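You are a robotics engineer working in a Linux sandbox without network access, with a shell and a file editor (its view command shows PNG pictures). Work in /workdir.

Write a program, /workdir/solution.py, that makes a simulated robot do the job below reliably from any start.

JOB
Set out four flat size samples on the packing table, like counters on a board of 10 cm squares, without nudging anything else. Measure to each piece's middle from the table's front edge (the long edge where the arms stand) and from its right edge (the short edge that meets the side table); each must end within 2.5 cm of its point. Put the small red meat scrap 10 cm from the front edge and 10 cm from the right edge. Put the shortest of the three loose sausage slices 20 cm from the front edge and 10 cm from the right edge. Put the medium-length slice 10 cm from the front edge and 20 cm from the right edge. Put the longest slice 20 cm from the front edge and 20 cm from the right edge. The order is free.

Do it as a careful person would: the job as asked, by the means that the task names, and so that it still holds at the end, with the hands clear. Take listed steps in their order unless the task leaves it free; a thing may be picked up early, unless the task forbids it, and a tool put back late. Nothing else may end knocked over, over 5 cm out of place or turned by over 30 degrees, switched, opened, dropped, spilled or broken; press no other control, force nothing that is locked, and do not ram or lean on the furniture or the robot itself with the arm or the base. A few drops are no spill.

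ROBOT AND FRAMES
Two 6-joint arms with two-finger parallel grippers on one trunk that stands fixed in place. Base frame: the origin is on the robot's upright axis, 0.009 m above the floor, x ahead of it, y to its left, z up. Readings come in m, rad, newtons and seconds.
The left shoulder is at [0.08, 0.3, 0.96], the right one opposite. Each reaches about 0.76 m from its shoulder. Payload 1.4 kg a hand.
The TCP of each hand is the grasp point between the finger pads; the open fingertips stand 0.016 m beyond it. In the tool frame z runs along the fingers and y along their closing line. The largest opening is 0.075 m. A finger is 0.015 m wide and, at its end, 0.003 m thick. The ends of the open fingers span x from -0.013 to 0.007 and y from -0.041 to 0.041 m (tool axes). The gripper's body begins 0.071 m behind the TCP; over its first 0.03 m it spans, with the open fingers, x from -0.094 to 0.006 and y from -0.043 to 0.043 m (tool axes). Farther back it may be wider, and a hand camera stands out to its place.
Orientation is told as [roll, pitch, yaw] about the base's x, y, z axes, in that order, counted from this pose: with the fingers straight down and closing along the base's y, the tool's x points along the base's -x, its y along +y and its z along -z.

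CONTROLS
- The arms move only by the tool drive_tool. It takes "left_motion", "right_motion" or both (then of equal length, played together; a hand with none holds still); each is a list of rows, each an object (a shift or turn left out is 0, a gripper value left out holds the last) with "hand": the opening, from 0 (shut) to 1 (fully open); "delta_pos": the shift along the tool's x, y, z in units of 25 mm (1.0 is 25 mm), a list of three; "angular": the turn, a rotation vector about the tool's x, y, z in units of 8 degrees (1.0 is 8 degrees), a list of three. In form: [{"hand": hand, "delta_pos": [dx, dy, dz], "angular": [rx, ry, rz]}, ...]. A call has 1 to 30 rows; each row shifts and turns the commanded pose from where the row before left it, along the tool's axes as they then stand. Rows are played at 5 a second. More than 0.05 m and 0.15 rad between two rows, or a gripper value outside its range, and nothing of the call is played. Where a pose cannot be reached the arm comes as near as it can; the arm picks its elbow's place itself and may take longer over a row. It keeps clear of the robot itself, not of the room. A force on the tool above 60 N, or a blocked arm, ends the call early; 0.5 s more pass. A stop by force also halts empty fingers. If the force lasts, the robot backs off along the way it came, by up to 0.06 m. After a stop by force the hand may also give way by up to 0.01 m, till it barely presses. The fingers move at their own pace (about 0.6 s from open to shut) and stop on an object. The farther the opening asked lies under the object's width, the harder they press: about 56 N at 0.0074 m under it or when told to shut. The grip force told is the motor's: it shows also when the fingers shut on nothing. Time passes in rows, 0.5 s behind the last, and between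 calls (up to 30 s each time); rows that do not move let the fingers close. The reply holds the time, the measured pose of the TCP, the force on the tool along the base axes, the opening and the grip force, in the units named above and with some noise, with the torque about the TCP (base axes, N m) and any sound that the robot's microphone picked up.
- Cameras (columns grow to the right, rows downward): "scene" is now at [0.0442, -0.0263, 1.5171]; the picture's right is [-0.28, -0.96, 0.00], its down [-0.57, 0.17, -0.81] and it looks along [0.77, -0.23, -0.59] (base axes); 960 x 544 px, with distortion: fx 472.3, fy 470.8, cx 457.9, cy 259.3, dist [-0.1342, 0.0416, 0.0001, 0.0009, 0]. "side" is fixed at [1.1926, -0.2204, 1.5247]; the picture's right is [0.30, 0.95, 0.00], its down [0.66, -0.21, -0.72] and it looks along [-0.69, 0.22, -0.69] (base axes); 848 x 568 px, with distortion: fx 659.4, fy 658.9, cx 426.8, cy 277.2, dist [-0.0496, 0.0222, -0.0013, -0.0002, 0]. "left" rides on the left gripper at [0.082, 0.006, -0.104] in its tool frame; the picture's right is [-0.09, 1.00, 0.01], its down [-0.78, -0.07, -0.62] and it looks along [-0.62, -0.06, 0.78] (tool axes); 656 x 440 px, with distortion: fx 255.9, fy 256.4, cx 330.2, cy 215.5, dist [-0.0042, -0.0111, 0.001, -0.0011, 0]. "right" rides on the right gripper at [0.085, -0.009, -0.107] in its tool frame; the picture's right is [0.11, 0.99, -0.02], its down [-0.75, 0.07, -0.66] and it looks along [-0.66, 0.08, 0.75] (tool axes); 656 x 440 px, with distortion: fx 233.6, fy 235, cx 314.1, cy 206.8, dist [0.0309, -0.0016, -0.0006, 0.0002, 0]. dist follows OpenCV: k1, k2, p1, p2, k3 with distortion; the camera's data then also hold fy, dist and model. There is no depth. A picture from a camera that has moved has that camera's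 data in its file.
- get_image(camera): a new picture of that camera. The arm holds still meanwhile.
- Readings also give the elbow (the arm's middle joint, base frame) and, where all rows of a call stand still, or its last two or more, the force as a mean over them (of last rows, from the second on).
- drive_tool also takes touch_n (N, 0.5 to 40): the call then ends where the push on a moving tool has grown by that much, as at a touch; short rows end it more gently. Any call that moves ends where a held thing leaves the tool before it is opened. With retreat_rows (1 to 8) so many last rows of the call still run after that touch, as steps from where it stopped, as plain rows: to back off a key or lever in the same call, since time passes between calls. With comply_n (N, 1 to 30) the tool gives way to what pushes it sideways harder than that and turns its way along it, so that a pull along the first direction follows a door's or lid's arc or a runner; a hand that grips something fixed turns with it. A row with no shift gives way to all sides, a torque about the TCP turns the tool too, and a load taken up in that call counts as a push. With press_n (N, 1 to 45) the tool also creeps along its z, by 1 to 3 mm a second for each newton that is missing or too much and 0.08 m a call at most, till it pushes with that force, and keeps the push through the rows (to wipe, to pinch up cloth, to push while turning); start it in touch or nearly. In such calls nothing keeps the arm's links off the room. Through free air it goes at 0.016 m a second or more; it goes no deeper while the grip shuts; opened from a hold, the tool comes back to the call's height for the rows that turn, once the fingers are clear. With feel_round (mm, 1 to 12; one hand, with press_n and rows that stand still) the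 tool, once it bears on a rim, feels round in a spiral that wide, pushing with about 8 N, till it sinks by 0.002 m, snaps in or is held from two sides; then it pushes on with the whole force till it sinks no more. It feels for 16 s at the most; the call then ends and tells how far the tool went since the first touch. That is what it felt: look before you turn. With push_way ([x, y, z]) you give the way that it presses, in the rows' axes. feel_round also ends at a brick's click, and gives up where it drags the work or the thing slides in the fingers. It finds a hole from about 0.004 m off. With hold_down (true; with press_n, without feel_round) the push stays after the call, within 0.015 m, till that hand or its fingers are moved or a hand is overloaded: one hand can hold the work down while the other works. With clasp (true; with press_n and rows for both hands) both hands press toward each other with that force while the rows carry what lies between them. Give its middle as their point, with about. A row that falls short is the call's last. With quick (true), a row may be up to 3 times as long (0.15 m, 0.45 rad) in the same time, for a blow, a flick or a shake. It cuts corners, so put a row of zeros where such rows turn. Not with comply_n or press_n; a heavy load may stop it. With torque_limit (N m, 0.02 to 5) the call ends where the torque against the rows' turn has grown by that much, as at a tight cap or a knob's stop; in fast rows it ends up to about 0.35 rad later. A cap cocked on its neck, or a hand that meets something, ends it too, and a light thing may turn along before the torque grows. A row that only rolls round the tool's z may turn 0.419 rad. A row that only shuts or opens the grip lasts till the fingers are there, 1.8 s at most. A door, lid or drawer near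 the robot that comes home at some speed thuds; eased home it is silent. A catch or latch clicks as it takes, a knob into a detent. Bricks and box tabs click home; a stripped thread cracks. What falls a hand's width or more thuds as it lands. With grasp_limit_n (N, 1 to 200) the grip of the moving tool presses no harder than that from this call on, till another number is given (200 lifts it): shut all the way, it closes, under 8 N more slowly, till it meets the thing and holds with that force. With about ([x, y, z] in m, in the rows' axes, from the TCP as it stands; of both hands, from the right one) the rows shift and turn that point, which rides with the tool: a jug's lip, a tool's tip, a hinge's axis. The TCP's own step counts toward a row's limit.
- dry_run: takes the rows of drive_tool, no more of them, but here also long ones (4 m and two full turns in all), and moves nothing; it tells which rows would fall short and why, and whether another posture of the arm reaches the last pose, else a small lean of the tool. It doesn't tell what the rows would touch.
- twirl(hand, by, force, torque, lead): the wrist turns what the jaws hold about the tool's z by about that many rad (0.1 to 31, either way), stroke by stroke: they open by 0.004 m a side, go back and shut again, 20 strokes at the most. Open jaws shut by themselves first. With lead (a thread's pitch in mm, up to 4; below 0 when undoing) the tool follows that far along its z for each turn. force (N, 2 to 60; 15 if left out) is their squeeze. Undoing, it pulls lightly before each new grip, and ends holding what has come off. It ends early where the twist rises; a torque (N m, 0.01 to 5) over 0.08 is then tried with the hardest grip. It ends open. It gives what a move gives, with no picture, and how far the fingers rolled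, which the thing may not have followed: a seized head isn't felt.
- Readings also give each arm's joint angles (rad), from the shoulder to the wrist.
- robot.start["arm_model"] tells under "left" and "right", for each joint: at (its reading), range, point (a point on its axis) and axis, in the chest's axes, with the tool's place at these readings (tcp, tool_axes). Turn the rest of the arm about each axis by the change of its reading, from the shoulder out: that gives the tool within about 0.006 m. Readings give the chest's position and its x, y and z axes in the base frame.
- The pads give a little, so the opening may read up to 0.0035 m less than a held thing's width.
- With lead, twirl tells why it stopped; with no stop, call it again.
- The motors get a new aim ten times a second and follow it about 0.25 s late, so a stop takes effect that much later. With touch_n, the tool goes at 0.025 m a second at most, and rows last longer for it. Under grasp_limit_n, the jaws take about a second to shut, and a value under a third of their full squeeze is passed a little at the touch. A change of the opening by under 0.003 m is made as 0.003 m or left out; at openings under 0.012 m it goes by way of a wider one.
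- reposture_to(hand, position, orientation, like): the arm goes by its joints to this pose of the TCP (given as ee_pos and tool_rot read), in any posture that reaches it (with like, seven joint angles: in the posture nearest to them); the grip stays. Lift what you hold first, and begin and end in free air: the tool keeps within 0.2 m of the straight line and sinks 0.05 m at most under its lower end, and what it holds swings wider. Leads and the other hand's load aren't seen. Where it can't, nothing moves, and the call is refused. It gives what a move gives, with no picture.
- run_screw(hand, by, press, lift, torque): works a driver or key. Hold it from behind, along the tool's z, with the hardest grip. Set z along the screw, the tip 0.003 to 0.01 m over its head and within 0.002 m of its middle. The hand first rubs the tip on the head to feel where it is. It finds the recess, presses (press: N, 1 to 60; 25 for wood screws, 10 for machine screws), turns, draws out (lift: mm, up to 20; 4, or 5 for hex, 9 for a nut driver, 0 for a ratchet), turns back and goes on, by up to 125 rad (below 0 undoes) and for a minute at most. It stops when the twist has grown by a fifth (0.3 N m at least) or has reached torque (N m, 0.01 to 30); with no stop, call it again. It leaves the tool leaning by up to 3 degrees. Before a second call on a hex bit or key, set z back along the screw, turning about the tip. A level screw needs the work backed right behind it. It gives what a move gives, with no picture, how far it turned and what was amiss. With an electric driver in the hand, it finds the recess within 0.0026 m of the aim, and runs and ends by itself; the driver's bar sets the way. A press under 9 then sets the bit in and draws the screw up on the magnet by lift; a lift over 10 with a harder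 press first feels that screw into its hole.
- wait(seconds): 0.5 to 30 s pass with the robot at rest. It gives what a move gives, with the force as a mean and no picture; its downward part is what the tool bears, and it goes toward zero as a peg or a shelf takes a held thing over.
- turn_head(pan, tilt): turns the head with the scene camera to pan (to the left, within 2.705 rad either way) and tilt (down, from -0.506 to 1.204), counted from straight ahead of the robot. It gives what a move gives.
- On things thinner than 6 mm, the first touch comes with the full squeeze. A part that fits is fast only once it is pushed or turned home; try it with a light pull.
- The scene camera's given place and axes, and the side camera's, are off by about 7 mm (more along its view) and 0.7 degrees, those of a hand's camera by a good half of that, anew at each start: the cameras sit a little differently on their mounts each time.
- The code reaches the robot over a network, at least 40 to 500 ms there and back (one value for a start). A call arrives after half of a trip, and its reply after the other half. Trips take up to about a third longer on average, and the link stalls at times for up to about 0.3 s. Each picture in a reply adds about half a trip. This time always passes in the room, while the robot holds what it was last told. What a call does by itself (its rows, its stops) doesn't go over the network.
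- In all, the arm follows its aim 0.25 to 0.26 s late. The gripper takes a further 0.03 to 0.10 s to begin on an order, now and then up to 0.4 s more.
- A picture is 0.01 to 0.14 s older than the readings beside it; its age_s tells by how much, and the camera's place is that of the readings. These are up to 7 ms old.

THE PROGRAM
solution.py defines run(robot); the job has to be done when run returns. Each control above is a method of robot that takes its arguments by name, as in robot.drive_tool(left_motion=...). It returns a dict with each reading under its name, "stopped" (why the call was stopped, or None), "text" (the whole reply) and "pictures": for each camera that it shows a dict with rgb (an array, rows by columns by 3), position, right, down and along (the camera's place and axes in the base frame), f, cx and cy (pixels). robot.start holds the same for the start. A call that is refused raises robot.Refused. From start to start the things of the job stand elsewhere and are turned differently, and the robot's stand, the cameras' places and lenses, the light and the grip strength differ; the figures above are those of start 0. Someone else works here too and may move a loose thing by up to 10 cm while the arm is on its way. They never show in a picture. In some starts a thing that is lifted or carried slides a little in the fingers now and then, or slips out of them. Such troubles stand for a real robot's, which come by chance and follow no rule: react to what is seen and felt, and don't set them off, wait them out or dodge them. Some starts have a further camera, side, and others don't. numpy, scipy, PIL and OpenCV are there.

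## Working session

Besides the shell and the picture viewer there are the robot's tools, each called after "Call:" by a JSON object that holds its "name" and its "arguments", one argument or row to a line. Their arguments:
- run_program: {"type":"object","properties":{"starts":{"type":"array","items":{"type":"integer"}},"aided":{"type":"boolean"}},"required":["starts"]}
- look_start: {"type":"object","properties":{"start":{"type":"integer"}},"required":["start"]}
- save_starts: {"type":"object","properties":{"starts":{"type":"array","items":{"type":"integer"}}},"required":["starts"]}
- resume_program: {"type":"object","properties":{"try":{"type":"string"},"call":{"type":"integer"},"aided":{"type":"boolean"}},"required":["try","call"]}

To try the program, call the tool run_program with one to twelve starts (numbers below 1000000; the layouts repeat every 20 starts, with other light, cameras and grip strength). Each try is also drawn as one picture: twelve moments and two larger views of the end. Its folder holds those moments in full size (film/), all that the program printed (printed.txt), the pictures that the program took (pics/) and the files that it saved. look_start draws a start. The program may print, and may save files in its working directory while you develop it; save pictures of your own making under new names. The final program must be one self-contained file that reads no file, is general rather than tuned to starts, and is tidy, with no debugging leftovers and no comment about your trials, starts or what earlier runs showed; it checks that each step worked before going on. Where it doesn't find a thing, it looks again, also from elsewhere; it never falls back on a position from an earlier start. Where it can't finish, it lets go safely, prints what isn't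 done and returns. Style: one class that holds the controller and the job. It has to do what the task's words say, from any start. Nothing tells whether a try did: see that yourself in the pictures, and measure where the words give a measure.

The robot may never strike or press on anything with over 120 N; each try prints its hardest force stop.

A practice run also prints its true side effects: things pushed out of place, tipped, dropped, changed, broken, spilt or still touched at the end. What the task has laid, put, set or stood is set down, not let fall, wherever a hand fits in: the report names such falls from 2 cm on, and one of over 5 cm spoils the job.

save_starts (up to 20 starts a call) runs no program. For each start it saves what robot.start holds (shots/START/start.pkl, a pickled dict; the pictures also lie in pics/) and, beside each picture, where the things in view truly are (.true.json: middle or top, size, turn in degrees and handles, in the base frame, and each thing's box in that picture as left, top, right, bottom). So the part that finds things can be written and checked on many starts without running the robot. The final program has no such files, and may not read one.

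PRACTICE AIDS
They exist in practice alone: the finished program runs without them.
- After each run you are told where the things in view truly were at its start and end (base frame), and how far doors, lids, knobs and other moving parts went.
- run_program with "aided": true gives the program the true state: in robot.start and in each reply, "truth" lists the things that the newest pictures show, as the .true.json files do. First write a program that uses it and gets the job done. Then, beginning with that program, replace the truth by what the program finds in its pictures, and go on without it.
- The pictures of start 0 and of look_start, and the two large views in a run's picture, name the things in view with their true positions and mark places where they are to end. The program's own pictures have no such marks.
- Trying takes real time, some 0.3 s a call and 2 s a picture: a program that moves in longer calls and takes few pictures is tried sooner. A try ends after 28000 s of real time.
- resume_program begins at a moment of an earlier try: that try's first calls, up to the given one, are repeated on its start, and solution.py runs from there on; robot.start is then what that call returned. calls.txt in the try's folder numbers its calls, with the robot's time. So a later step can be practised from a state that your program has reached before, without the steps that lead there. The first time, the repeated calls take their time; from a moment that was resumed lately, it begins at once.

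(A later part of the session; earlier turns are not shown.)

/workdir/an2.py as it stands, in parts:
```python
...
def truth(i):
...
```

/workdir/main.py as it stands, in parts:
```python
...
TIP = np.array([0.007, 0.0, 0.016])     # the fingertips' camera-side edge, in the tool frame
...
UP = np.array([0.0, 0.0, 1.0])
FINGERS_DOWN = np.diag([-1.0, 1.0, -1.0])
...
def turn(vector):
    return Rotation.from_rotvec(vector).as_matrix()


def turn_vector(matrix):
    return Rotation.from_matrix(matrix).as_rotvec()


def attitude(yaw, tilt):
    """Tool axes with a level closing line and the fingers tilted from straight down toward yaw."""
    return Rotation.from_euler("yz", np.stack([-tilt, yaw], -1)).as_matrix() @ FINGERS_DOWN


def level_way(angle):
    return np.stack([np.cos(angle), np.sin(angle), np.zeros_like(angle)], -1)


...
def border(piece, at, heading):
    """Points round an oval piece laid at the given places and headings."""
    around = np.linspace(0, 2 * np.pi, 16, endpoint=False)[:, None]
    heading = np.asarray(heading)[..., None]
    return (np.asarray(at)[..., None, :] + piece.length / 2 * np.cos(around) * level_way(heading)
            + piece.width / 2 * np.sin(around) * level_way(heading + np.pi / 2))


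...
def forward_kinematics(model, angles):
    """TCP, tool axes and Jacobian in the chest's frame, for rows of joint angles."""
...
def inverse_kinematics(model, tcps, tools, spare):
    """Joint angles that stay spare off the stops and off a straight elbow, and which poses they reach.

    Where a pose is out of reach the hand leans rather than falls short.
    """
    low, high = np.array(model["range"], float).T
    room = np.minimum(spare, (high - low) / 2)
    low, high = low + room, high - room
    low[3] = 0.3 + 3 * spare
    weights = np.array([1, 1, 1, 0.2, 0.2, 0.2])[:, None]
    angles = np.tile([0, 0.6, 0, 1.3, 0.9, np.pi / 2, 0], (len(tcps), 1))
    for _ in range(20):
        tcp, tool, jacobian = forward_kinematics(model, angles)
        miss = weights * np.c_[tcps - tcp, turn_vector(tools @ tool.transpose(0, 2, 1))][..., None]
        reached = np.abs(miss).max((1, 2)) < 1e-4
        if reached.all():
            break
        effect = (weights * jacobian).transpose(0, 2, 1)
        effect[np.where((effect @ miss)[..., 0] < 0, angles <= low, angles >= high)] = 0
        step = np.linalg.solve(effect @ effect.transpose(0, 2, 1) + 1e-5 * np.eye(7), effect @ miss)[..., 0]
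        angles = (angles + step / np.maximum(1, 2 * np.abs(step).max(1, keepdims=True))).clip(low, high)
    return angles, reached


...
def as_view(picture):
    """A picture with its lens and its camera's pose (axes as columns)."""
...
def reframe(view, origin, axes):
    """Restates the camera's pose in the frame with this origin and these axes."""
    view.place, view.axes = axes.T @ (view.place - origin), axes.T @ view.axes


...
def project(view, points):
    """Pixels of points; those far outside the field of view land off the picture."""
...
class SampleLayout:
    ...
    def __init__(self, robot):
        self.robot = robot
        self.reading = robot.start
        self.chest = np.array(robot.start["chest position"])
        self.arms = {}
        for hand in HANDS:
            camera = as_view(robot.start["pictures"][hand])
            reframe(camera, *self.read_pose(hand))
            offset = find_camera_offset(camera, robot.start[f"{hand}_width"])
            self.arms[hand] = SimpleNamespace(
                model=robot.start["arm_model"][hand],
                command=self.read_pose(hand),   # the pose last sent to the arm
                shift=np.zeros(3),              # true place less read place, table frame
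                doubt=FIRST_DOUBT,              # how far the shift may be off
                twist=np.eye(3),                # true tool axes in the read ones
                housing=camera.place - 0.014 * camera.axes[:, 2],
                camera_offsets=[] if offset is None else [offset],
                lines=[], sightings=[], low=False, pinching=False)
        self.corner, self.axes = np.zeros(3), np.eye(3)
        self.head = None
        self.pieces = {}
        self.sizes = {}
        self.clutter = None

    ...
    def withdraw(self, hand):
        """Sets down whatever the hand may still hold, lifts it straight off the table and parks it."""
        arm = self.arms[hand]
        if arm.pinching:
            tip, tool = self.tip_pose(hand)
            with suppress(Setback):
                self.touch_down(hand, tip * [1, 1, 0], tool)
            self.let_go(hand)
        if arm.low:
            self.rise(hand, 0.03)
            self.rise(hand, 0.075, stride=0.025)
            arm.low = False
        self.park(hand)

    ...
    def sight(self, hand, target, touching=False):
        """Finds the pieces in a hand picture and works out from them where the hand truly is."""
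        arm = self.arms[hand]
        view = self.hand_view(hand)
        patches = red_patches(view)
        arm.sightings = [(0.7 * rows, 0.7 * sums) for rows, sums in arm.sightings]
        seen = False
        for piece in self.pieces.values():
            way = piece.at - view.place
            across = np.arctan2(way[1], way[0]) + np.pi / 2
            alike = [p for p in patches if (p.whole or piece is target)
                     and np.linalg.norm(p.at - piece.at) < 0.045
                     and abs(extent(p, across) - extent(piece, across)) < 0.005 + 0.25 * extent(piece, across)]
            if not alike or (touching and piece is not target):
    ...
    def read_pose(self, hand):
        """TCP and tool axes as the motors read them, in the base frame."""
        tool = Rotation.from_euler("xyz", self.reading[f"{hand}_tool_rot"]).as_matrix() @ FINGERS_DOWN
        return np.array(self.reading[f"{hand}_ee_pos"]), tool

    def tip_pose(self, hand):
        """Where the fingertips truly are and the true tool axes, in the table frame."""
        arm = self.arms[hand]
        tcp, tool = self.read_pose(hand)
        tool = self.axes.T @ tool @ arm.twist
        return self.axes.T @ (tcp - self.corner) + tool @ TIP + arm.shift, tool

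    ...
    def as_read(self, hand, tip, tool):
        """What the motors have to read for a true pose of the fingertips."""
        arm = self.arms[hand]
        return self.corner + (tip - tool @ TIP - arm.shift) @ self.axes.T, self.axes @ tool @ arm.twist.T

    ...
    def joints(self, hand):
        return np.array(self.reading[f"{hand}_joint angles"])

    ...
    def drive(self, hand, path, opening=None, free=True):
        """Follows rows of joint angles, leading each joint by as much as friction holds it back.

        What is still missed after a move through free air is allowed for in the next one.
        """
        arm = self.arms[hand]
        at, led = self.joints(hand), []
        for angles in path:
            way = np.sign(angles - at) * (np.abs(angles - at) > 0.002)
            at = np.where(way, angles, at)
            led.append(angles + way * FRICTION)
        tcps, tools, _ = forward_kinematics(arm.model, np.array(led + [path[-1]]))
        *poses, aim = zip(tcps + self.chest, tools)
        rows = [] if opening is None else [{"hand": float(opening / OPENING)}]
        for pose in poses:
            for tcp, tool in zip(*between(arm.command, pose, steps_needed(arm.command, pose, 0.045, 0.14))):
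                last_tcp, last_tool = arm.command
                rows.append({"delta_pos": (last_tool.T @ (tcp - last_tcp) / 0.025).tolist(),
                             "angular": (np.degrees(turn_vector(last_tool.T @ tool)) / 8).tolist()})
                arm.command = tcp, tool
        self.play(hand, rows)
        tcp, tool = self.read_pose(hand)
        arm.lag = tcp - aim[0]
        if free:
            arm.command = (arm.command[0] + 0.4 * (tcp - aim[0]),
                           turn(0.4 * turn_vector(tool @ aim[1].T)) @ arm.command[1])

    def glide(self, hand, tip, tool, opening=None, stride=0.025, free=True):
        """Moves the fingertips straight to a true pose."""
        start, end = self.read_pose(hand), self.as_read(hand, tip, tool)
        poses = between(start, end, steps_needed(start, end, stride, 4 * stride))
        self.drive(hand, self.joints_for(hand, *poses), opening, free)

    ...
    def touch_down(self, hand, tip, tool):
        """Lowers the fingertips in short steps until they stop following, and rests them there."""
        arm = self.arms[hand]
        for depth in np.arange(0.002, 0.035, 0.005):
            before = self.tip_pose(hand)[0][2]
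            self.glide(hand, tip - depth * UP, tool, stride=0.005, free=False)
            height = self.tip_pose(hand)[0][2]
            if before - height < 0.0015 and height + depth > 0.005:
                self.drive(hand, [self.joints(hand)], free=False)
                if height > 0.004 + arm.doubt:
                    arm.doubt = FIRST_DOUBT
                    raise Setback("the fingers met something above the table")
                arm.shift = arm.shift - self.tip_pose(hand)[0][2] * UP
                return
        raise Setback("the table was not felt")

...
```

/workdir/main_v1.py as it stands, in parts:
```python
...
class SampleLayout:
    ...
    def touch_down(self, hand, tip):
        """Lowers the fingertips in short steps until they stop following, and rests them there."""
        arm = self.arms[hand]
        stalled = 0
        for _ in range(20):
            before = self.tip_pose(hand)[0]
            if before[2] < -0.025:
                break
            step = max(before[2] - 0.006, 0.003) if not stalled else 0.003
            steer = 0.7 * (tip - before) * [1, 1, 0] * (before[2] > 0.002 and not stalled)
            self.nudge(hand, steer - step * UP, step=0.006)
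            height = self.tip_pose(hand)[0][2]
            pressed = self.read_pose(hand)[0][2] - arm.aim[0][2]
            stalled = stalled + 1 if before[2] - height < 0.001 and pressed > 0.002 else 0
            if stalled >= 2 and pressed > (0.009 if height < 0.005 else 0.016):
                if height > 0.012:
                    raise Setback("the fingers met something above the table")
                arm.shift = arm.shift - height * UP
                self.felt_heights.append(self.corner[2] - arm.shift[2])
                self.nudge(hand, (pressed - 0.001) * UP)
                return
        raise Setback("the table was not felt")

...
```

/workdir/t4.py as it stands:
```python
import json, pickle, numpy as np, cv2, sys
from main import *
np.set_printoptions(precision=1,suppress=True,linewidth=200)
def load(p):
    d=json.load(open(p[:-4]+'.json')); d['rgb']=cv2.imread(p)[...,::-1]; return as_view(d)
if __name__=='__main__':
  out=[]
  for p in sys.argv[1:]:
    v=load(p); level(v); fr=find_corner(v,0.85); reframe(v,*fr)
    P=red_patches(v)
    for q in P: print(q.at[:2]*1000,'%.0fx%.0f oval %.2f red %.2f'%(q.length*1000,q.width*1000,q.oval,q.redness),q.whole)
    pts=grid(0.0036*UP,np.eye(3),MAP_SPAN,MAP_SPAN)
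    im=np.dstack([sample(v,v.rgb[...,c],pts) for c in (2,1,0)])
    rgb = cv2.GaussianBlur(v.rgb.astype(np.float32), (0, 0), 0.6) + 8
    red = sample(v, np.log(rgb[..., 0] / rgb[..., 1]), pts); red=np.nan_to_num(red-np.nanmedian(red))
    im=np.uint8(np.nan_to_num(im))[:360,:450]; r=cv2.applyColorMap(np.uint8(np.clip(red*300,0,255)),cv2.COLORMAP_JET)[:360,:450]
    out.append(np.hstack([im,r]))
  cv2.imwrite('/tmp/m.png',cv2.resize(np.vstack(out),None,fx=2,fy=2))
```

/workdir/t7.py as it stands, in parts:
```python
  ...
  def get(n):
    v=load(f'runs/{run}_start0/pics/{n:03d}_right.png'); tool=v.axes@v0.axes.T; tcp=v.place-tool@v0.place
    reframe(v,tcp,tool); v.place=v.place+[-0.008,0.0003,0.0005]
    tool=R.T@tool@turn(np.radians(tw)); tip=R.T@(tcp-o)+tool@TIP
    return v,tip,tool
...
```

```bash
cd /workdir && cat > t8.py <<'EOF'
import pickle, numpy as np, time
import main
from main import *
np.set_printoptions(precision=2,suppress=True,linewidth=200)
st=pickle.load(open('shots/0/start.pkl','rb')); m=st['arm_model']['right']; ch=np.array(st['chest position'])
tool=Rotation.from_euler('xyz',[0.129,-0.585,-0.934]).as_matrix()@FINGERS_DOWN
P=np.array([0.6204,-0.2058,0.9045])+np.arange(0,0.1,0.01)[:,None]*UP
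q,ok=inverse_kinematics(m,P-ch,np.tile(tool,(len(P),1,1)),0.02)
t,R,_=forward_kinematics(m,q)
print(np.c_[q,ok,(t+ch-P)*1000,np.degrees(turn_vector(R@tool.T))])
rng=np.random.default_rng(0); n=3000
r=rng.uniform(0.25,0.72,n); b=rng.uniform(-1,1,n)
P=np.array([0.06,-0.3,0])+r[:,None]*level_way(b)+rng.uniform(0.86,0.97,n)[:,None]*UP
T=attitude(b+rng.uniform(-1.6,1.6,n),rng.uniform(0.1,0.85,n))
t0=time.time(); q,ok=inverse_kinematics(m,P-ch,T,0.02); print(time.time()-t0, ok.mean())
t,R,_=forward_kinematics(m,q)
q2,ok2=inverse_kinematics(m,P+0.002-ch,T,0.02)
print('jump',np.percentile(np.abs(q-q2).max(1),[50,90,99,100]))
print('miss',np.percentile(np.linalg.norm(t+ch-P,axis=1)[~ok]*1000,[50,90,99,100]), 'dz',np.percentile((t+ch-P)[~ok,2]*1000,[0,1,10,50,90,100]))
EOF
python3 t8.py
python3 - <<'EOF'
s=open('/workdir/main.py').read()
a=s.index("    weights = np.array([1, 1, 1, 0.2"); b=s.index("    return angles, reached")
s=s[:a]+'''    weights = np.array([1, 1, 2, 0.2, 0.2, 0.2])[:, None]
    angles = np.tile([0, 0.6, 0, 1.3, 0.9, np.pi / 2, 0], (len(tcps), 1))
    for _ in range(25):
        tcp, tool, jacobian = forward_kinematics(model, angles)
        miss = weights * np.c_[tcps - tcp, turn_vector(tools @ tool.transpose(0, 2, 1))][..., None]
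        size = np.linalg.norm(miss, axis=1, keepdims=True)
        reached = size.ravel() < 1e-4
        if reached.all():
            break
        effect = (weights * jacobian).transpose(0, 2, 1)
        for _ in range(2):
            damping = (0.03 * size + 1e-6) * np.eye(7)
            wanted = angles + np.linalg.solve(effect @ effect.transpose(0, 2, 1) + damping, effect @ miss)[..., 0]
            effect[((wanted < low) & (angles <= low)) | ((wanted > high) & (angles >= high))] = 0
        angles = wanted.clip(low, high)
'''+s[b:]
open('/workdir/main.py','w').write(s)
EOF
python3 t8.py
```

```text
[[   0.24    1.06    0.      0.56    1.14    2.04    1.04    1.      0.      0.      0.      0.      0.     -0.  ]
 [   0.24    1.09    0.      0.46    1.21    2.04    1.04    1.     -0.      0.      0.      0.      0.     -0.  ]
 [   0.24    1.12    0.      0.36    1.28    2.04    1.04    0.     -0.99   -0.27    0.51    0.02   -0.15    0.05]
 [   0.24    1.25    0.      0.36    1.44    2.04    1.04    0.    -47.84  -11.76  -80.95   -3.94   16.04    0.03]
 [   0.24    1.33    0.      0.36    1.52    2.04    1.04    0.    -75.15  -18.47 -128.53   -6.07   24.72    0.05]
 [   0.24    1.03    0.      0.36    1.36    2.04    1.04    0.    -19.82   -4.97   15.71    0.08   -0.48    0.16]
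 [   0.24    1.01    0.      0.36    1.37    2.04    1.04    0.    -20.86   -5.37   14.01    0.17   -1.12    0.37]
 [   0.24    0.99    0.      0.36    1.37    2.04    1.03    0.    -22.22   -5.85   12.44    0.27   -1.74    0.57]
 [   0.24    0.98    0.      0.36    1.38    2.04    1.03    0.    -23.76   -6.36   10.93    0.36   -2.36    0.77]
 [   0.24    0.96    0.      0.36    1.38    2.04    1.02    0.    -25.41   -6.9     9.44    0.45   -2.99    0.97]]
0.297945499420166 0.6086666666666667
jump [0.01 0.03 0.12 0.38]
miss [ 80.21 204.92 228.69 235.23] dz [-158.16 -149.61 -133.43   -9.52   24.17   29.13]
[[  0.24   1.06   0.     0.56   1.14   2.04   1.04   1.    -0.    -0.     0.     0.     0.    -0.  ]
 [  0.24   1.09   0.     0.46   1.21   2.04   1.04   1.     0.    -0.    -0.     0.     0.    -0.  ]
 [  0.24   1.12   0.     0.36   1.27   2.04   1.04   0.    -0.52  -0.17  -0.06   0.03  -0.2    0.06]
 [  0.24   1.11   0.     0.36   1.28   2.04   1.04   0.    -1.88  -0.61  -0.21   0.11  -0.73   0.23]
 [  0.24   1.09   0.     0.36   1.29   2.04   1.03   0.    -3.3   -1.07  -0.39   0.2   -1.29   0.41]
 [  0.24   1.07   0.     0.36   1.3    2.04   1.03   0.    -4.76  -1.55  -0.6    0.28  -1.88   0.6 ]
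 [  0.24   1.05   0.     0.36   1.3    2.04   1.03   0.    -6.27  -2.04  -0.82   0.35  -2.5    0.79]
 [  0.24   1.03   0.     0.36   1.31   2.04   1.02   0.    -7.82  -2.55  -1.08   0.43  -3.15   0.99]
 [  0.24   1.01   0.     0.36   1.31   2.04   1.02   0.    -9.41  -3.07  -1.35   0.5   -3.83   1.2 ]
 [  0.24   0.99   0.     0.36   1.32   2.04   1.01   0.   -11.03  -3.61  -1.66   0.57  -4.54   1.41]]
0.42197585105895996 0.6083333333333333
jump [0.01 0.02 0.08 0.24]
miss [32.96 65.68 82.38 89.28] dz [-9.89 -8.09 -5.92 -2.75 -0.5   0.28]
```

```bash
cd /workdir && cat > ed.py <<'EOF'
class Ed:
    def __init__(s,p='/workdir/main.py'): s.p=p; s.s=open(p).read()
    def rep(s,a,b,cnt=1):
        assert s.s.count(a)>=1, a
        s.s=s.s.replace(a,b,cnt)
    def cut(s,a,b,new):
        i=s.s.index(a); j=s.s.index(b,i) if b else len(s.s); s.s=s.s[:i]+new+s.s[j:]
    def save(s):
        open(s.p,'w').write(s.s); compile(s.s,s.p,'exec')
        open('/workdir/solution.py','w').write(open('/workdir/main.py').read()+open('/workdir/dev_tail.py').read())
EOF
python3 - <<'EOF'
from ed import Ed
e=Ed()
e.rep('''                self.drive(hand, [self.joints(hand)], free=False)
''','')
e.rep("arm.shift = arm.shift - self.tip_pose(hand)[0][2] * UP","arm.shift = arm.shift - height * UP")
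e.rep("and rests them there.","and leaves them pressing lightly.")
e.rep("np.arange(0.002, 0.035, 0.005)","np.arange(0.003, 0.035, 0.004)")
e.rep("arm.sightings = [(0.7 * rows, 0.7 * sums) for rows, sums in arm.sightings]","fade = 0.35 if touching else 0.7\n        arm.sightings = [(fade * rows, fade * sums) for rows, sums in arm.sightings]")
e.rep("0.4 * (tcp - aim[0])","0.3 * (tcp - aim[0])"); e.rep("turn(0.4 * turn_vector","turn(0.3 * turn_vector")
e.rep('''        start, end = self.read_pose(hand), self.as_read(hand, tip, tool)
''','''        self.arms[hand].attitude = tool
        start, end = self.read_pose(hand), self.as_read(hand, tip, tool)
''')
e.rep('''        tip, tool = self.tip_pose(hand)
        for _ in range(3):''','''        tip, tool = self.tip_pose(hand)[0], self.arms[hand].attitude
        for _ in range(3):''')
e.rep('''            tip, tool = self.tip_pose(hand)
            with suppress(Setback):
                self.touch_down(hand, tip * [1, 1, 0], tool)''','''            with suppress(Setback):
                self.touch_down(hand, self.tip_pose(hand)[0] * [1, 1, 0], arm.attitude)''')
e.rep('''                housing=''','''                attitude=None,                  # the true tool axes last asked for
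                housing=''')
e.save()
EOF
```

```text
(no output)
```

Call:
{"name": "run_program", "arguments": {
  "starts": [0]
}}

```text
start 0: the program ran to its end; ended at 723 s after 526 calls; force stops 0; side effects: none; picture: runs/011_start0/film.png
truly, at the start (base frame, m): sausage scrap middle [0.599, -0.213, 0.844], turned 113.0 degrees; packing table top [0.822, 0.59, 0.841], turned -90.0 degrees; loose sausage slice middle [0.675, -0.329, 0.844]; loose sausage slice middle [0.677, -0.219, 0.845]; loose sausage slice middle [0.656, -0.109, 0.846]; slice of the part-filled pouch middle [0.497, -0.069, 0.853]; slice of the part-filled pouch middle [0.504, -0.061, 0.846]; slice of the part-filled pouch middle [0.523, -0.054, 0.853]; part-filled pouch middle [0.516, -0.026, 0.853]; slice of the part-filled pouch middle [0.525, -0.035, 0.846]; slice of the part-filled pouch middle [0.542, -0.032, 0.853]; slice of the part-filled pouch middle [0.548, -0.012, 0.846]; slice of the part-filled pouch middle [0.56, -0.009, 0.853]; top pouch of the fan middle [0.596, 0.494, 0.844]; lower pouch of the fan middle [0.599, 0.491, 0.842]; lower pouch of the fan middle [0.612, 0.476, 0.843]
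truly, at the end (base frame, m): sausage scrap middle [0.505, -0.31, 0.844], turned 139.0 degrees; packing table top [0.822, 0.59, 0.841], turned -90.0 degrees; loose sausage slice middle [0.603, -0.31, 0.845]; loose sausage slice middle [0.677, -0.219, 0.845]; loose sausage slice middle [0.656, -0.109, 0.846]; top pouch of the fan middle [0.596, 0.494, 0.844]; lower pouch of the fan middle [0.599, 0.491, 0.842]; lower pouch of the fan middle [0.61, 0.484, 0.843]; lower pouch of the fan middle [0.612, 0.476, 0.843]; lower pouch of the fan middle [0.613, 0.475, 0.842]
truly, parts that move: kitchen scale tare button slides from 0 (shut) to 2 (open) mm: -0 at the start, -0 to -0 on the way, -0 at the end
Setback with the medium slice: it is no longer where it was.
Setback with the medium slice: it is no longer where it was.
Setback with the medium slice: something has been moved.
Setback with the shortest slice: it is no longer where it was.
Setback with the longest slice: something has been moved.
Setback with the longest slice: something has been moved.
Setback with the longest slice: something has been moved.
Setback with the medium slice: it is no longer where it was.
Setback with the medium slice: it is no longer where it was.
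Setback with the medium slice: it is no longer where it was.
Setback with the longest slice: something has been moved.
Setback with the longest slice: it is no longer where it was.
Setback with the longest slice: it is no longer where it was.
Setback with the medium slice: it is no longer where it was.
Setback with the medium slice: it is no longer where it was.
Setback with the medium slice: it is no longer where it was.
Setback with the longest slice: it is no longer where it was.
Setback with the longest slice: it is no longer where it was.
Setback with the longest slice: something has been moved.
The meat scrap lies 0.7 cm from its point.
Not done: the medium slice lies 17.7 cm from its point.
The shortest slice lies 0.3 cm from its point.
Not done: the longest slice lies 11.6 cm from its point.
```

```bash
cd /workdir && cat > dbg.sh <<'EOF'
#!/bin/bash
# condensed debug
grep -v -e ' glide ' -e '^     ' -e carrying $1/debug.txt | cut -c1-150
EOF
chmod +x dbg.sh; sed -n 1,48p runs/011_start0/debug.txt | cut -c1-150; ./dbg.sh runs/011_start0 | sed -n 22,110p
```

```text
 13.6 #10 survey corner [ 403.2 -402.7  850. ] 
     shortest slice [275.9  78.8] 55x24 h114 oval 0.99 red 0.72 
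     medium slice [277.3 188.4] 85x34 h127 oval 0.98 red 0.73 
     longest slice [261.6 297.7] 97x39 h175 oval 0.97 red 0.64 
     meat scrap [198.4 194.4] 14x10 h121 oval 0.99 red 0.45
 13.6 #10 plan_grip right cost 0.6 yaw -40 tilt 30 open 37 tip [196.6 195.9   0. ] to [100. 100.]
 21.6 #14 sight shift [-7.3 -1.7 -0.4] twist [ 3.1  1.9 -0.7] n 2 res 0.5 cam 2 tip [184.1 193.4  74.2]
 21.6 #14 plan_grip right cost 0.4 yaw -45 tilt 27 open 36 tip [196.5 196.3   0. ] to [100. 100.]
 23.6 #15 glide tip [198.3 197.6  40.2] lag [2.  1.3 0.2] w 36.0 f 0.0 tilt 27 roll 0.4
 24.7 #17 sight shift [-7.4 -1.7 -3. ] twist [ 3.2  1.6 -0.9] n 3 res 0.8 cam 2 tip [198.2 197.5  37.7]
 25.9 #18 glide tip [193.1 196.5  14.4] lag [-3.   0.3 -5.6] w 36.0 f 0.1 tilt 27 roll -1.1
 26.6 #19 glide tip [194.3 196.   17.6] lag [-2.1 -0.3 -2.4] w 36.0 f 0.0 tilt 27 roll -0.4
 28.3 #20 glide tip [196.6 198.3  -3.2] lag [ 0.1  1.9 -0.2] w 36.0 f 0.0 tilt 27 roll 0.2
 29.1 #21 glide tip [196.5 197.9  -4. ] lag [0.  1.5 3. ] w 36.1 f 0.6 tilt 27 roll 0.2
 30.1 #22 glide tip [196.5 198.1  -4. ] lag [0.  1.7 7. ] w 36.1 f 0.6 tilt 27 roll 0.2
 30.1 #22 touch_down shift [-7.4 -1.7  1. ] tip [196.5 198.1  -0. ] lag [0.  1.7 7. ] w 36.1 f 0.6 tilt 27 roll 0.2
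 31.1 #24 sight shift [-3.3 -0.1  1. ] twist [ 2.8  1.4 -1.2] n 4 res 1.9 cam 2 tip [200.6 199.6   0. ]
 33.9 #25 jaws tip [201.2 198.4  -0.2] lag [0.  1.7 7. ] w 7.6 f 28.4 tilt 27 roll 0.4
 35.0 #27 check_hold [-6.6  0.5  0.1] 10x8 near -12 head 15 
 35.0 #28 plan_release [100.4  99.6   0. ] yaw -44
 35.0 #28 carrying_height 16
 36.6 #29 glide tip [203.  197.8  17.5] lag [ 1.5 -0.6  1.5] w 7.5 f 28.6 tilt 28 roll 0.4
 37.6 #31 check_hold [ -6.    0.1 -18.5] 11x7 near -11 head 14 
 41.0 #33 glide tip [100.4 100.2  15.9] lag [-0.1  0.6 -0.1] w 7.5 f 28.6 tilt 27 roll 0.1
 42.0 #35 check_hold [ -5.5  -0.  -15.8] 10x7 near -11 head 1 
 43.8 #37 glide tip [101.1 100.4  -1.9] lag [0.7 0.8 1.1] w 7.5 f 28.0 tilt 27 roll -0.0
 44.8 #38 glide tip [103.1 100.3  -2.3] lag [2.5 0.7 4.7] w 7.5 f 28.4 tilt 27 roll 0.4
 45.7 #39 glide tip [103.6 100.2  -2.6] lag [3.  0.6 8.4] w 7.5 f 28.2 tilt 27 roll 0.5
 45.7 #39 touch_down shift [-3.3 -0.1  3.6] tip [103.6 100.2   0. ] lag [3.  0.6 8.4] w 7.5 f 28.2 tilt 27 roll 0.5
 46.8 #41 check_hold [-6.   0.2  0. ] 11x8 near -11 head 4 
 48.5 #43 jaws tip [104.1 101.3   1. ] lag [3.  0.6 8.4] w 15.5 f 0.1 tilt 27 roll 1.1
 49.5 #44 jaws tip [105.2 101.3   1.6] lag [3.  0.6 8.4] w 28.5 f 0.0 tilt 28 roll 1.3
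 51.1 #45 glide tip [104.8 101.1  27.3] lag [-0.3 -0.2 -2.7] w 28.5 f 0.0 tilt 27 roll -0.2
 52.1 #46 glide tip [106.3 101.7  77.3] lag [1.4 0.5 2.3] w 28.5 f 0.0 tilt 27 roll 0.3
 57.0 #49 survey corner [ 402.  -403.8  850. ] 
     shortest slice [275.6  78.9] 55x23 h115 oval 0.99 red 0.73 
     medium slice [276.7 188.4] 85x33 h127 oval 0.98 red 0.73 
     longest slice [257.8 297.9] 104x39 h175 oval 0.98 red 0.63 
     meat scrap [110.5 102.9] 14x8 h128 oval 0.97 red 0.44
 57.0 #49 plan_grip right cost 1.6 yaw -20 tilt 39 open 75 tip [275.4 188.9   0. ] to [100. 200.]
 65.7 #53 sight shift [-18.9   1.8   1.7] twist [2.3 2.9 0.2] n 2 res 2.6 cam 3 tip [258.2 193.3  74.1]
 65.7 #53 plan_grip right cost 1.9 yaw -20 tilt 42 open 75 tip [275.8 188.8   0. ] to [100. 200.]
 67.8 #54 glide tip [272.8 188.1  31.8] lag [-2.6 -0.5 -8.1] w 75.0 f 0.0 tilt 41 roll -0.6
 68.9 #56 sight shift [-20.1   3.5   1.5] twist [ 2.   3.3 -0.2] n 4 res 0.9 cam 4 tip [272.9 190.   34.6]
 70.2 #57 glide tip [273.8 188.9  14.1] lag [-1.7  0.2 -5.9] w 75.0 f 0.0 tilt 41 roll -0.5
 71.5 #58 glide tip [276.8 190.2   7.6] lag [ 0.9  1.3 10.5] w 74.9 f 0.1 tilt 42 roll 0.3
 72.7 #59 glide tip [276.2 189.8   5.7] lag [ 0.2  1.  12.6] w 74.9 f 0.2 tilt 43 roll 0.2
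 74.1 #60 glide tip [276.1 190.4   5.4] lag [ 0.1  1.6 16.3] w 74.8 f 0.1 tilt 43 roll 0.2
 74.1 #60 touch_down shift [-20.1   3.5  -3.9] tip [276.1 190.4  -0. ] lag [ 0.1  1.6 16.3] w 74.8 f 0.1 tilt 43 roll 0.2
  !! sight Setback('it is no longer where it was')
 84.3 #67 survey corner [ 401.5 -403.2  850. ] 
 84.3 #67 plan_grip right cost 2.5 yaw -15 tilt 42 open 75 tip [275.4 188.4   0. ] to [100. 200.]
 92.6 #71 sight shift [-18.3   4.7  -3.8] twist [ 1.6  3.3 -0.5] n 2 res 0.3 cam 6 tip [275.6 191.3  76.6]
 92.6 #71 plan_grip right cost 1.9 yaw -20 tilt 42 open 75 tip [275.4 188.5   0. ] to [100. 200.]
 95.4 #74 sight shift [-16.3   3.1  -3. ] twist [ 1.7  3.3 -0.7] n 4 res 1.1 cam 7 tip [278.2 187.6  39.6]
 99.1 #77 touch_down shift [-16.3   3.1  -4.5] tip [275.  189.9   0. ] lag [-0.5  1.5  8.5] w 74.9 f 0.0 tilt 42 roll 0.0
  !! sight Setback('it is no longer where it was')
109.1 #84 survey corner [ 401.5 -403.7  850. ] 
109.1 #84 plan_grip right cost 2.5 yaw -15 tilt 42 open 75 tip [275.5 188.5   0. ] to [100. 200.]
117.5 #88 sight shift [-16.9   2.6  -4.6] twist [ 1.2  3.1 -0.7] n 2 res 0.1 cam 9 tip [273.6 190.8  78.7]
117.5 #88 plan_grip right cost 1.9 yaw -20 tilt 42 open 75 tip [275.5 188.6   0. ] to [100. 200.]
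120.6 #91 sight shift [-15.2   1.9  -4.1] twist [ 2.2  3.4 -0.5] n 4 res 0.8 cam 10 tip [277.5 189.7  38.4]
125.9 #95 touch_down shift [-15.2   1.9  -3.6] tip [275.5 190.6   0. ] lag [-0.2  2.1 10.4] w 74.9 f 0.1 tilt 42 roll -0.0
  !! sight Setback('something has been moved')
135.8 #102 survey corner [ 401.8 -403.2  850. ] 
135.8 #102 plan_grip right cost 1.7 yaw -35 tilt 42 open 60 tip [274.6  79.2   0. ] to [200. 100.]
144.6 #106 sight shift [-13.3   3.5  -3.5] twist [ 2.1  3.  -0.7] n 1 res 0.1 cam 12 tip [276.   81.1  76.4]
144.6 #106 plan_grip right cost 1.6 yaw -30 tilt 39 open 63 tip [274.2  79.4   0. ] to [200. 100.]
147.4 #109 sight shift [-13.9   6.1  -3. ] twist [ 1.7  3.2 -0.6] n 2 res 1.4 cam 13 tip [273.1  80.   36.3]
153.4 #114 touch_down shift [-13.9   6.1  -4.1] tip [277.2  80.2   0. ] lag [ 2.6  0.9 12. ] w 63.0 f 0.1 tilt 40 roll 0.5
  !! sight Setback('it is no longer where it was')
163.3 #121 survey corner [ 402.  -402.7  850. ] 
163.3 #121 plan_grip right cost 1.7 yaw -35 tilt 42 open 61 tip [274.8  79.2   0. ] to [200. 100.]
171.3 #125 sight shift [-12.3   3.9  -3.7] twist [ 2.   3.1 -0.7] n 1 res 0.2 cam 15 tip [274.8  77.8  77. ]
171.3 #125 plan_grip right cost 1.6 yaw -30 tilt 39 open 63 tip [274.4  79.3   0. ] to [200. 100.]
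174.1 #128 sight shift [-11.3   5.2  -5.2] twist [ 1.6  3.3 -0.6] n 2 res 1.2 cam 16 tip [277.4  81.7  36.4]
178.9 #132 touch_down shift [-11.3   5.2  -4.1] tip [274.7  79.3   0. ] lag [ 0.3 -0.   5.9] w 62.9 f 0.1 tilt 39 roll 0.0
179.9 #134 sight shift [-4.2  3.6 -4.1] twist [ 1.1  3.1 -0.8] n 3 res 1.5 cam 17 tip [281.9  77.8   0.1]
184.5 #138 touch_down shift [-4.2  3.6 -3.4] tip [273.9  79.3   0. ] lag [-0.5  0.   6.3] w 62.9 f 0.0 tilt 39 roll -0.0
185.6 #140 sight shift [ 0.2  0.6 -3.4] twist [ 1.   2.9 -0.7] n 4 res 0.9 cam 18 tip [278.3  75.9   0.2]
190.7 #141 jaws tip [280.9  73.4   0.1] lag [-0.5  0.   6.3] w 9.9 f 0.6 tilt 40 roll 0.2
191.8 #143 check_hold [-2.1 -0.6 -0.1] 21x15 near -12 head 11 
191.8 #144 plan_release [204.3  97.4   0. ] yaw -32
194.4 #147 check_hold [-20.7   2.5 -20.8] 52x19 near -45 head -10 
197.8 #151 check_hold [-20.    2.2 -14.4] 50x19 near -43 head -12 
202.1 #156 touch_down shift [0.2 0.6 0.1] tip [206.1  97.    0. ] lag [ 1.7 -0.4  7.5] w 9.7 f 0.2 tilt 39 roll 0.0
203.2 #158 check_hold [-13.   -0.1  -0.1] 40x16 near -32 head -4 
204.5 #160 jaws tip [204.4  94.3  -0.2] lag [ 1.7 -0.4  7.5] w 17.6 f 0.0 tilt 40 roll -0.4
205.4 #161 jaws tip [200.2  90.1   0.1] lag [ 1.7 -0.4  7.5] w 33.3 f 0.1 tilt 39 roll -1.6
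213.2 #166 survey corner [ 400.6 -402.8  850. ] 
213.2 #166 plan_grip right cost 1.0 yaw 10 tilt 39 open 70 tip [257.9 296.7   0. ] to [200. 200.]
222.3 #170 sight shift [-19.8  -3.5  -3.2] twist [ 0.7  2.6 -0.6] n 2 res 3.3 cam 18 tip [240.9 289.7  72.5]
222.3 #170 plan_grip right cost 1.6 yaw 20 tilt 42 open 75 tip [258.3 296.6   0. ] to [200. 200.]
225.2 #173 sight shift [-17.   -4.   -2.6] twist [1.6 4.2 2.1] n 3 res 1.7 cam 18 tip [261.9 296.8  39.3]
229.9 #177 touch_down shift [-17.   -4.   -4.9] tip [259.5 297.    0. ] lag [1.2 0.4 9.2] w 74.6 f 0.1 tilt 42 roll -0.0
  !! sight Setback('something has been moved')
240.7 #184 survey corner [ 401.3 -403.7  850. ] 
240.7 #184 plan_grip right cost 1.7 yaw 20 tilt 42 open 75 tip [259.3 297.1   0. ] to [200. 200.]
249.5 #188 sight shift [-21.5  -3.6  -5.4] twist [0.6 4.1 1.5] n 1 res 0.3 cam 20 tip [254.7 296.9  75.2]
249.5 #188 plan_grip right cost 1.7 yaw 20 tilt 42 open 75 tip [259.3 297.1   0. ] to [200. 200.]
252.4 #191 sight shift [-21.7 -11.1   2.2] twist [0.7 4.4 1.6] n 2 res 3.5 cam 21 tip [256.3 288.9  39. ]
256.4 #194 touch_down shift [-21.7 -11.1  -5.3] tip [262.  297.3   0. ] lag [ 2.5  0.1 14.4] w 74.6 f 0.1 tilt 43 roll 0.2
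  !! sight Setback('something has been moved')
268.5 #203 survey corner [ 402.6 -403.3  850. ] 
268.5 #203 plan_grip right cost 1.6 yaw 15 tilt 42 open 75 tip [259.6 297.3   0. ] to [200. 200.]
277.3 #207 sight shift [-24.5  -5.3  -5.5] twist [0.7 3.8 1. ] n 1 res 0.4 cam 23 tip [252.3 304.4  76.3]
277.3 #207 plan_grip right cost 2.8 yaw 20 tilt 45 open 75 tip [260.  297.4   0. ] to [200. 200.]
  !! sight Setback('something has been moved')
288.0 #214 survey corner [ 404.2 -404.   850. ] 
288.0 #214 plan_grip right cost 2.9 yaw -20 tilt 45 open 75 tip [275.9 188.1   0. ] to [100. 200.]
296.9 #218 sight shift [-19.1   7.6  -5.3] twist [-0.1  2.8 -1.6] n 1 res 0.9 cam 24 tip [279.5 199.5  76.6]
296.9 #218 plan_grip right cost 2.5 yaw -15 tilt 42 open 75 tip [275.5 188.1   0. ] to [100. 200.]
299.7 #221 sight shift [-17.    5.8  -2.9] twist [ 1.9  3.4 -0.6] n 2 res 1.9 cam 25 tip [277.8 184.   43.4]
304.6 #225 touch_down shift [-17.    5.8  -4.2] tip [276.1 188.9   0. ] lag [0.5 0.8 8.3] w 74.6 f 0.0 tilt 42 roll -0.2
  !! sight Setback('it is no longer where it was')
314.9 #232 survey corner [ 401.1 -402.8  850. ] 
314.9 #232 plan_grip right cost 1.9 yaw -20 tilt 42 open 75 tip [275.2 188.4   0. ] to [100. 200.]
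323.4 #236 sight shift [-17.3   5.   -4.2] twist [ 1.9  3.4 -0.6] n 1 res 0.1 cam 27 tip [273.7 191.2  77.1]
323.4 #236 plan_grip right cost 1.9 yaw -20 tilt 42 open 75 tip [275.2 188.4   0. ] to [100. 200.]
326.1 #239 sight shift [-21.4   6.9   0.8] twist [ 2.2  3.2 -0.4] n 2 res 1.0 cam 28 tip [266.8 191.1  26.4]
330.2 #242 touch_down shift [-21.4   6.9  -4.3] tip [273.3 190.5   0. ] lag [-1.9  2.2 12.1] w 74.4 f 0.0 tilt 42 roll -0.1
  !! sight Setback('it is no longer where it was')
340.3 #249 survey corner [ 401.4 -403.   850. ] 
340.3 #249 plan_grip right cost 0.1 yaw -50 tilt 6 open 34 tip [107.6 106.9   0. ] to [100. 100.]
348.7 #253 sight shift [-2.2  2.5 -1.1] twist [3.5 2.5 0.9] n 3 res 1.3 cam 30 tip [149.7 101.1  79.4]
348.7 #253 plan_grip right cost 0.1 yaw -50 tilt 6 open 34 tip [107.6 106.9   0. ] to [100. 100.]
352.3 #256 sight shift [0.2 4.4 9.3] twist [3.6 2.  0.9] n 5 res 2.6 cam 30 tip [103.2 109.   51.2]
357.1 #260 touch_down shift [0.2 4.4 7.3] tip [104.9 107.5   0. ] lag [-2.7  0.7  9. ] w 33.6 f 0.4 tilt 6 roll -0.2
358.3 #262 sight shift [2.9 1.9 7.3] twist [3.3 1.8 1. ] n 6 res 1.5 cam 30 tip [107.7 105.1  -0. ]
364.1 #263 jaws tip [106.1 104.7   0.2] lag [-2.7  0.7  9. ] w 18.9 f 3.5 tilt 6 roll -0.3
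365.2 #265 check_hold [ 2.2  3.  -0.2] 15x7 near -4 head -0 
365.2 #266 plan_release [100.9  98.9   0. ] yaw -50
368.0 #269 check_hold [ -7.5  -1.7 -18. ] 13x7 near -13 head 9 
370.2 #273 check_hold [ -4.3   5.5 -15.4] 13x6 near -10 head 14 
373.9 #277 touch_down shift [2.9 1.9 3.6] tip [99.4 99.6  0. ] lag [-1.4  0.7 10.7] w 2.6 f 0.1 tilt 6 roll -0.1
374.9 #279 check_hold [-0.9  7.5  0. ] 13x5 near -5 head 22 
376.3 #281 jaws tip [97.2 98.4 -0. ] lag [-1.4  0.7 10.7] w 10.6 f 0.0 tilt 6 roll -0.1
```

```bash
cd /workdir && ls runs/011_start0/pics | grep png | sed -n 1,62p | tr '\n' ' '
```

```text
000_left.png 000_right.png 000_scene.png 000_side.png 009_scene.png 012_scene.png 017_right.png 020_right.png 029_right.png 032_right.png 033_side.png 037_right.png 038_side.png 042_right.png 043_side.png 048_right.png 049_side.png 058_scene.png 063_right.png 066_right.png 073_right.png 080_scene.png 085_right.png 088_right.png 094_right.png 101_scene.png 106_right.png 109_right.png 116_right.png 122_scene.png 127_right.png 130_right.png 138_right.png 144_scene.png 148_right.png 152_right.png 158_right.png 165_right.png 169_right.png 170_side.png 173_right.png 174_side.png 177_right.png 178_side.png 185_right.png 186_side.png 194_scene.png 198_right.png 202_right.png 208_right.png 214_scene.png 218_right.png 221_right.png 227_right.png 235_scene.png 239_right.png 242_right.png 247_scene.png 251_right.png 254_right.png 261_right.png 266_scene.png 
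```

```bash
cd /workdir && python3 - <<'EOF'
import cv2, numpy as np
d='runs/011_start0/pics/'
def h(n): 
    im=cv2.resize(cv2.imread(d+f'{n:03d}_right.png')[70:220,210:420],None,fx=2.2,fy=2.2,interpolation=cv2.INTER_CUBIC); cv2.putText(im,str(n),(5,25),0,0.8,(0,255,255),2); return im
def s(n,y,x): return cv2.resize(cv2.imread(d+f'{n:03d}_side.png')[y:y+100,x:x+140],h(73).shape[1::-1],interpolation=cv2.INTER_CUBIC)
cv2.imwrite('/tmp/m.png',np.vstack([np.hstack([h(n) for n in (73,94,208,227)]),np.hstack([h(n) for n in (165,169,173,185)]),np.hstack([s(43,250,170),s(170,330,160),s(174,330,160),s(178,290,160)])]))
EOF
```

```text
(no output)
```

View /tmp/m.png

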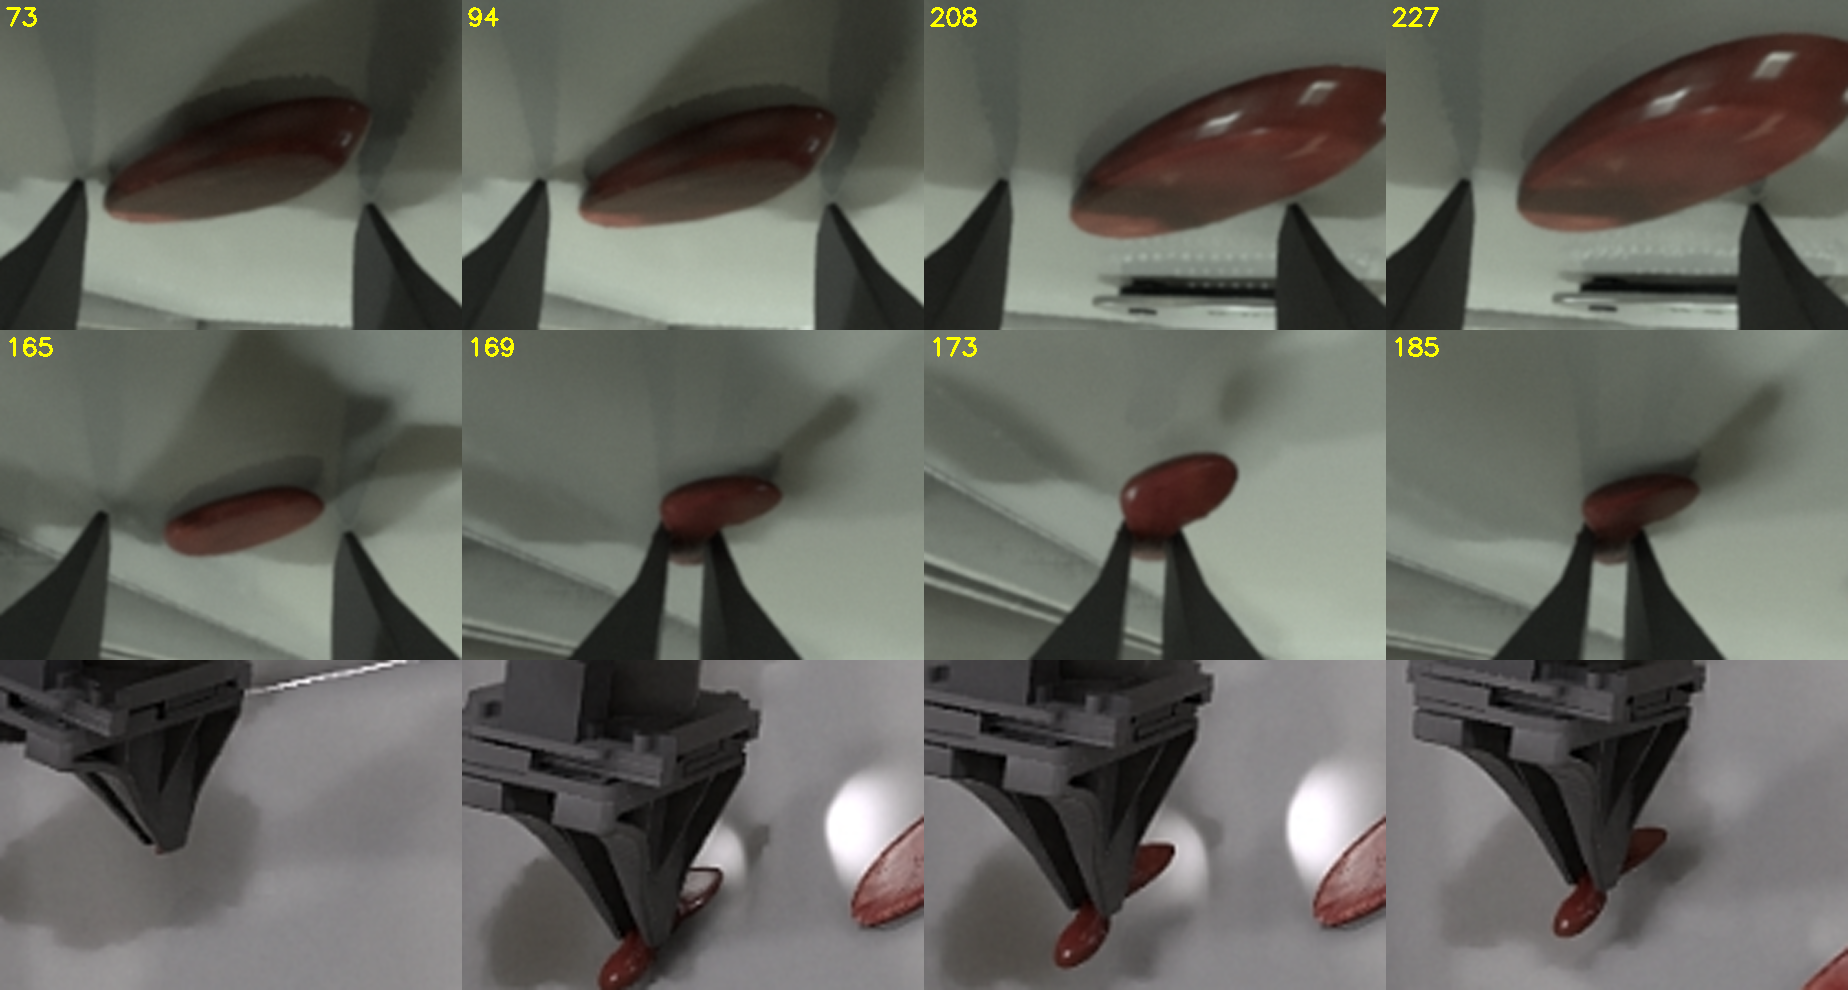

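```bash
cd /workdir && cat > t9.py <<'EOF'
import json, pickle, numpy as np, cv2, sys, glob
from main import *
from t4 import load
import an2
np.set_printoptions(precision=1,suppress=True,linewidth=200)
def pose(r,hand):
    return np.array(r[hand+'_ee_pos']), Rotation.from_euler("xyz", r[f"{hand}_tool_rot"]).as_matrix() @ FINGERS_DOWN
st=pickle.load(open('shots/0/start.pkl','rb'))
v0=as_view(st['pictures']['right']); reframe(v0,*pose(st,'right'))
o,R,T=an2.truth(0)[:3]
# head-camera ovals
P=[SimpleNamespace(at=np.array([x,y,0])/1000,length=l/1000,width=w/1000,heading=np.radians(h),t=t/1000) for x,y,l,w,h,t in ((275.6,78.9,55,23,115,6),(276.7,188.4,85,33,127,8),(257.8,297.9,104,39,175,9))]
out=[]
for n,sh,tw in ((85,(-17,3,-4.5),(1.7,3.3,-.7)),(88,(-17,3,-4.5),(1.7,3.3,-.7)),(94,(-17,3,-4.5),(1.7,3.3,-.7)),(94,(-2,3,-4.5),(1.7,3.3,-.7))):
    v=load(f'runs/011_start0/pics/{n:03d}_right.png'); tool=v.axes@v0.axes.T; tcp=v.place-tool@v0.place
    reframe(v,tcp,tool); v.place=v.place+[-0.008,0.0003,0.0005]
    tool=R.T@tool@turn(np.radians(tw)); tip=R.T@(tcp-[0.4015,-0.4032,0.85])+tool@TIP+np.array(sh)/1000
    print(n,tip*1000)
    reframe(v, TIP - tool.T @ tip, tool.T)
    im=cv2.resize(v.rgb[...,::-1],None,fx=2,fy=2,interpolation=cv2.INTER_CUBIC)
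    for p in P:
        for z,c in ((0,(0,255,0)),(p.t,(255,255,0))):
            px=project(v,border(p,p.at,p.heading)+z*UP)*2+0.5
            cv2.polylines(im,[px.astype(np.int32)],True,c,1)
    out.append(im[:420])
cv2.imwrite('/tmp/m.png',np.vstack(out))
EOF
python3 t9.py
```

```text
85 [277.1 188.1  75.8]
88 [278.5 186.1  38. ]
94 [275.3 188.5  -0.1]
94 [290.3 188.5  -0.1]
```

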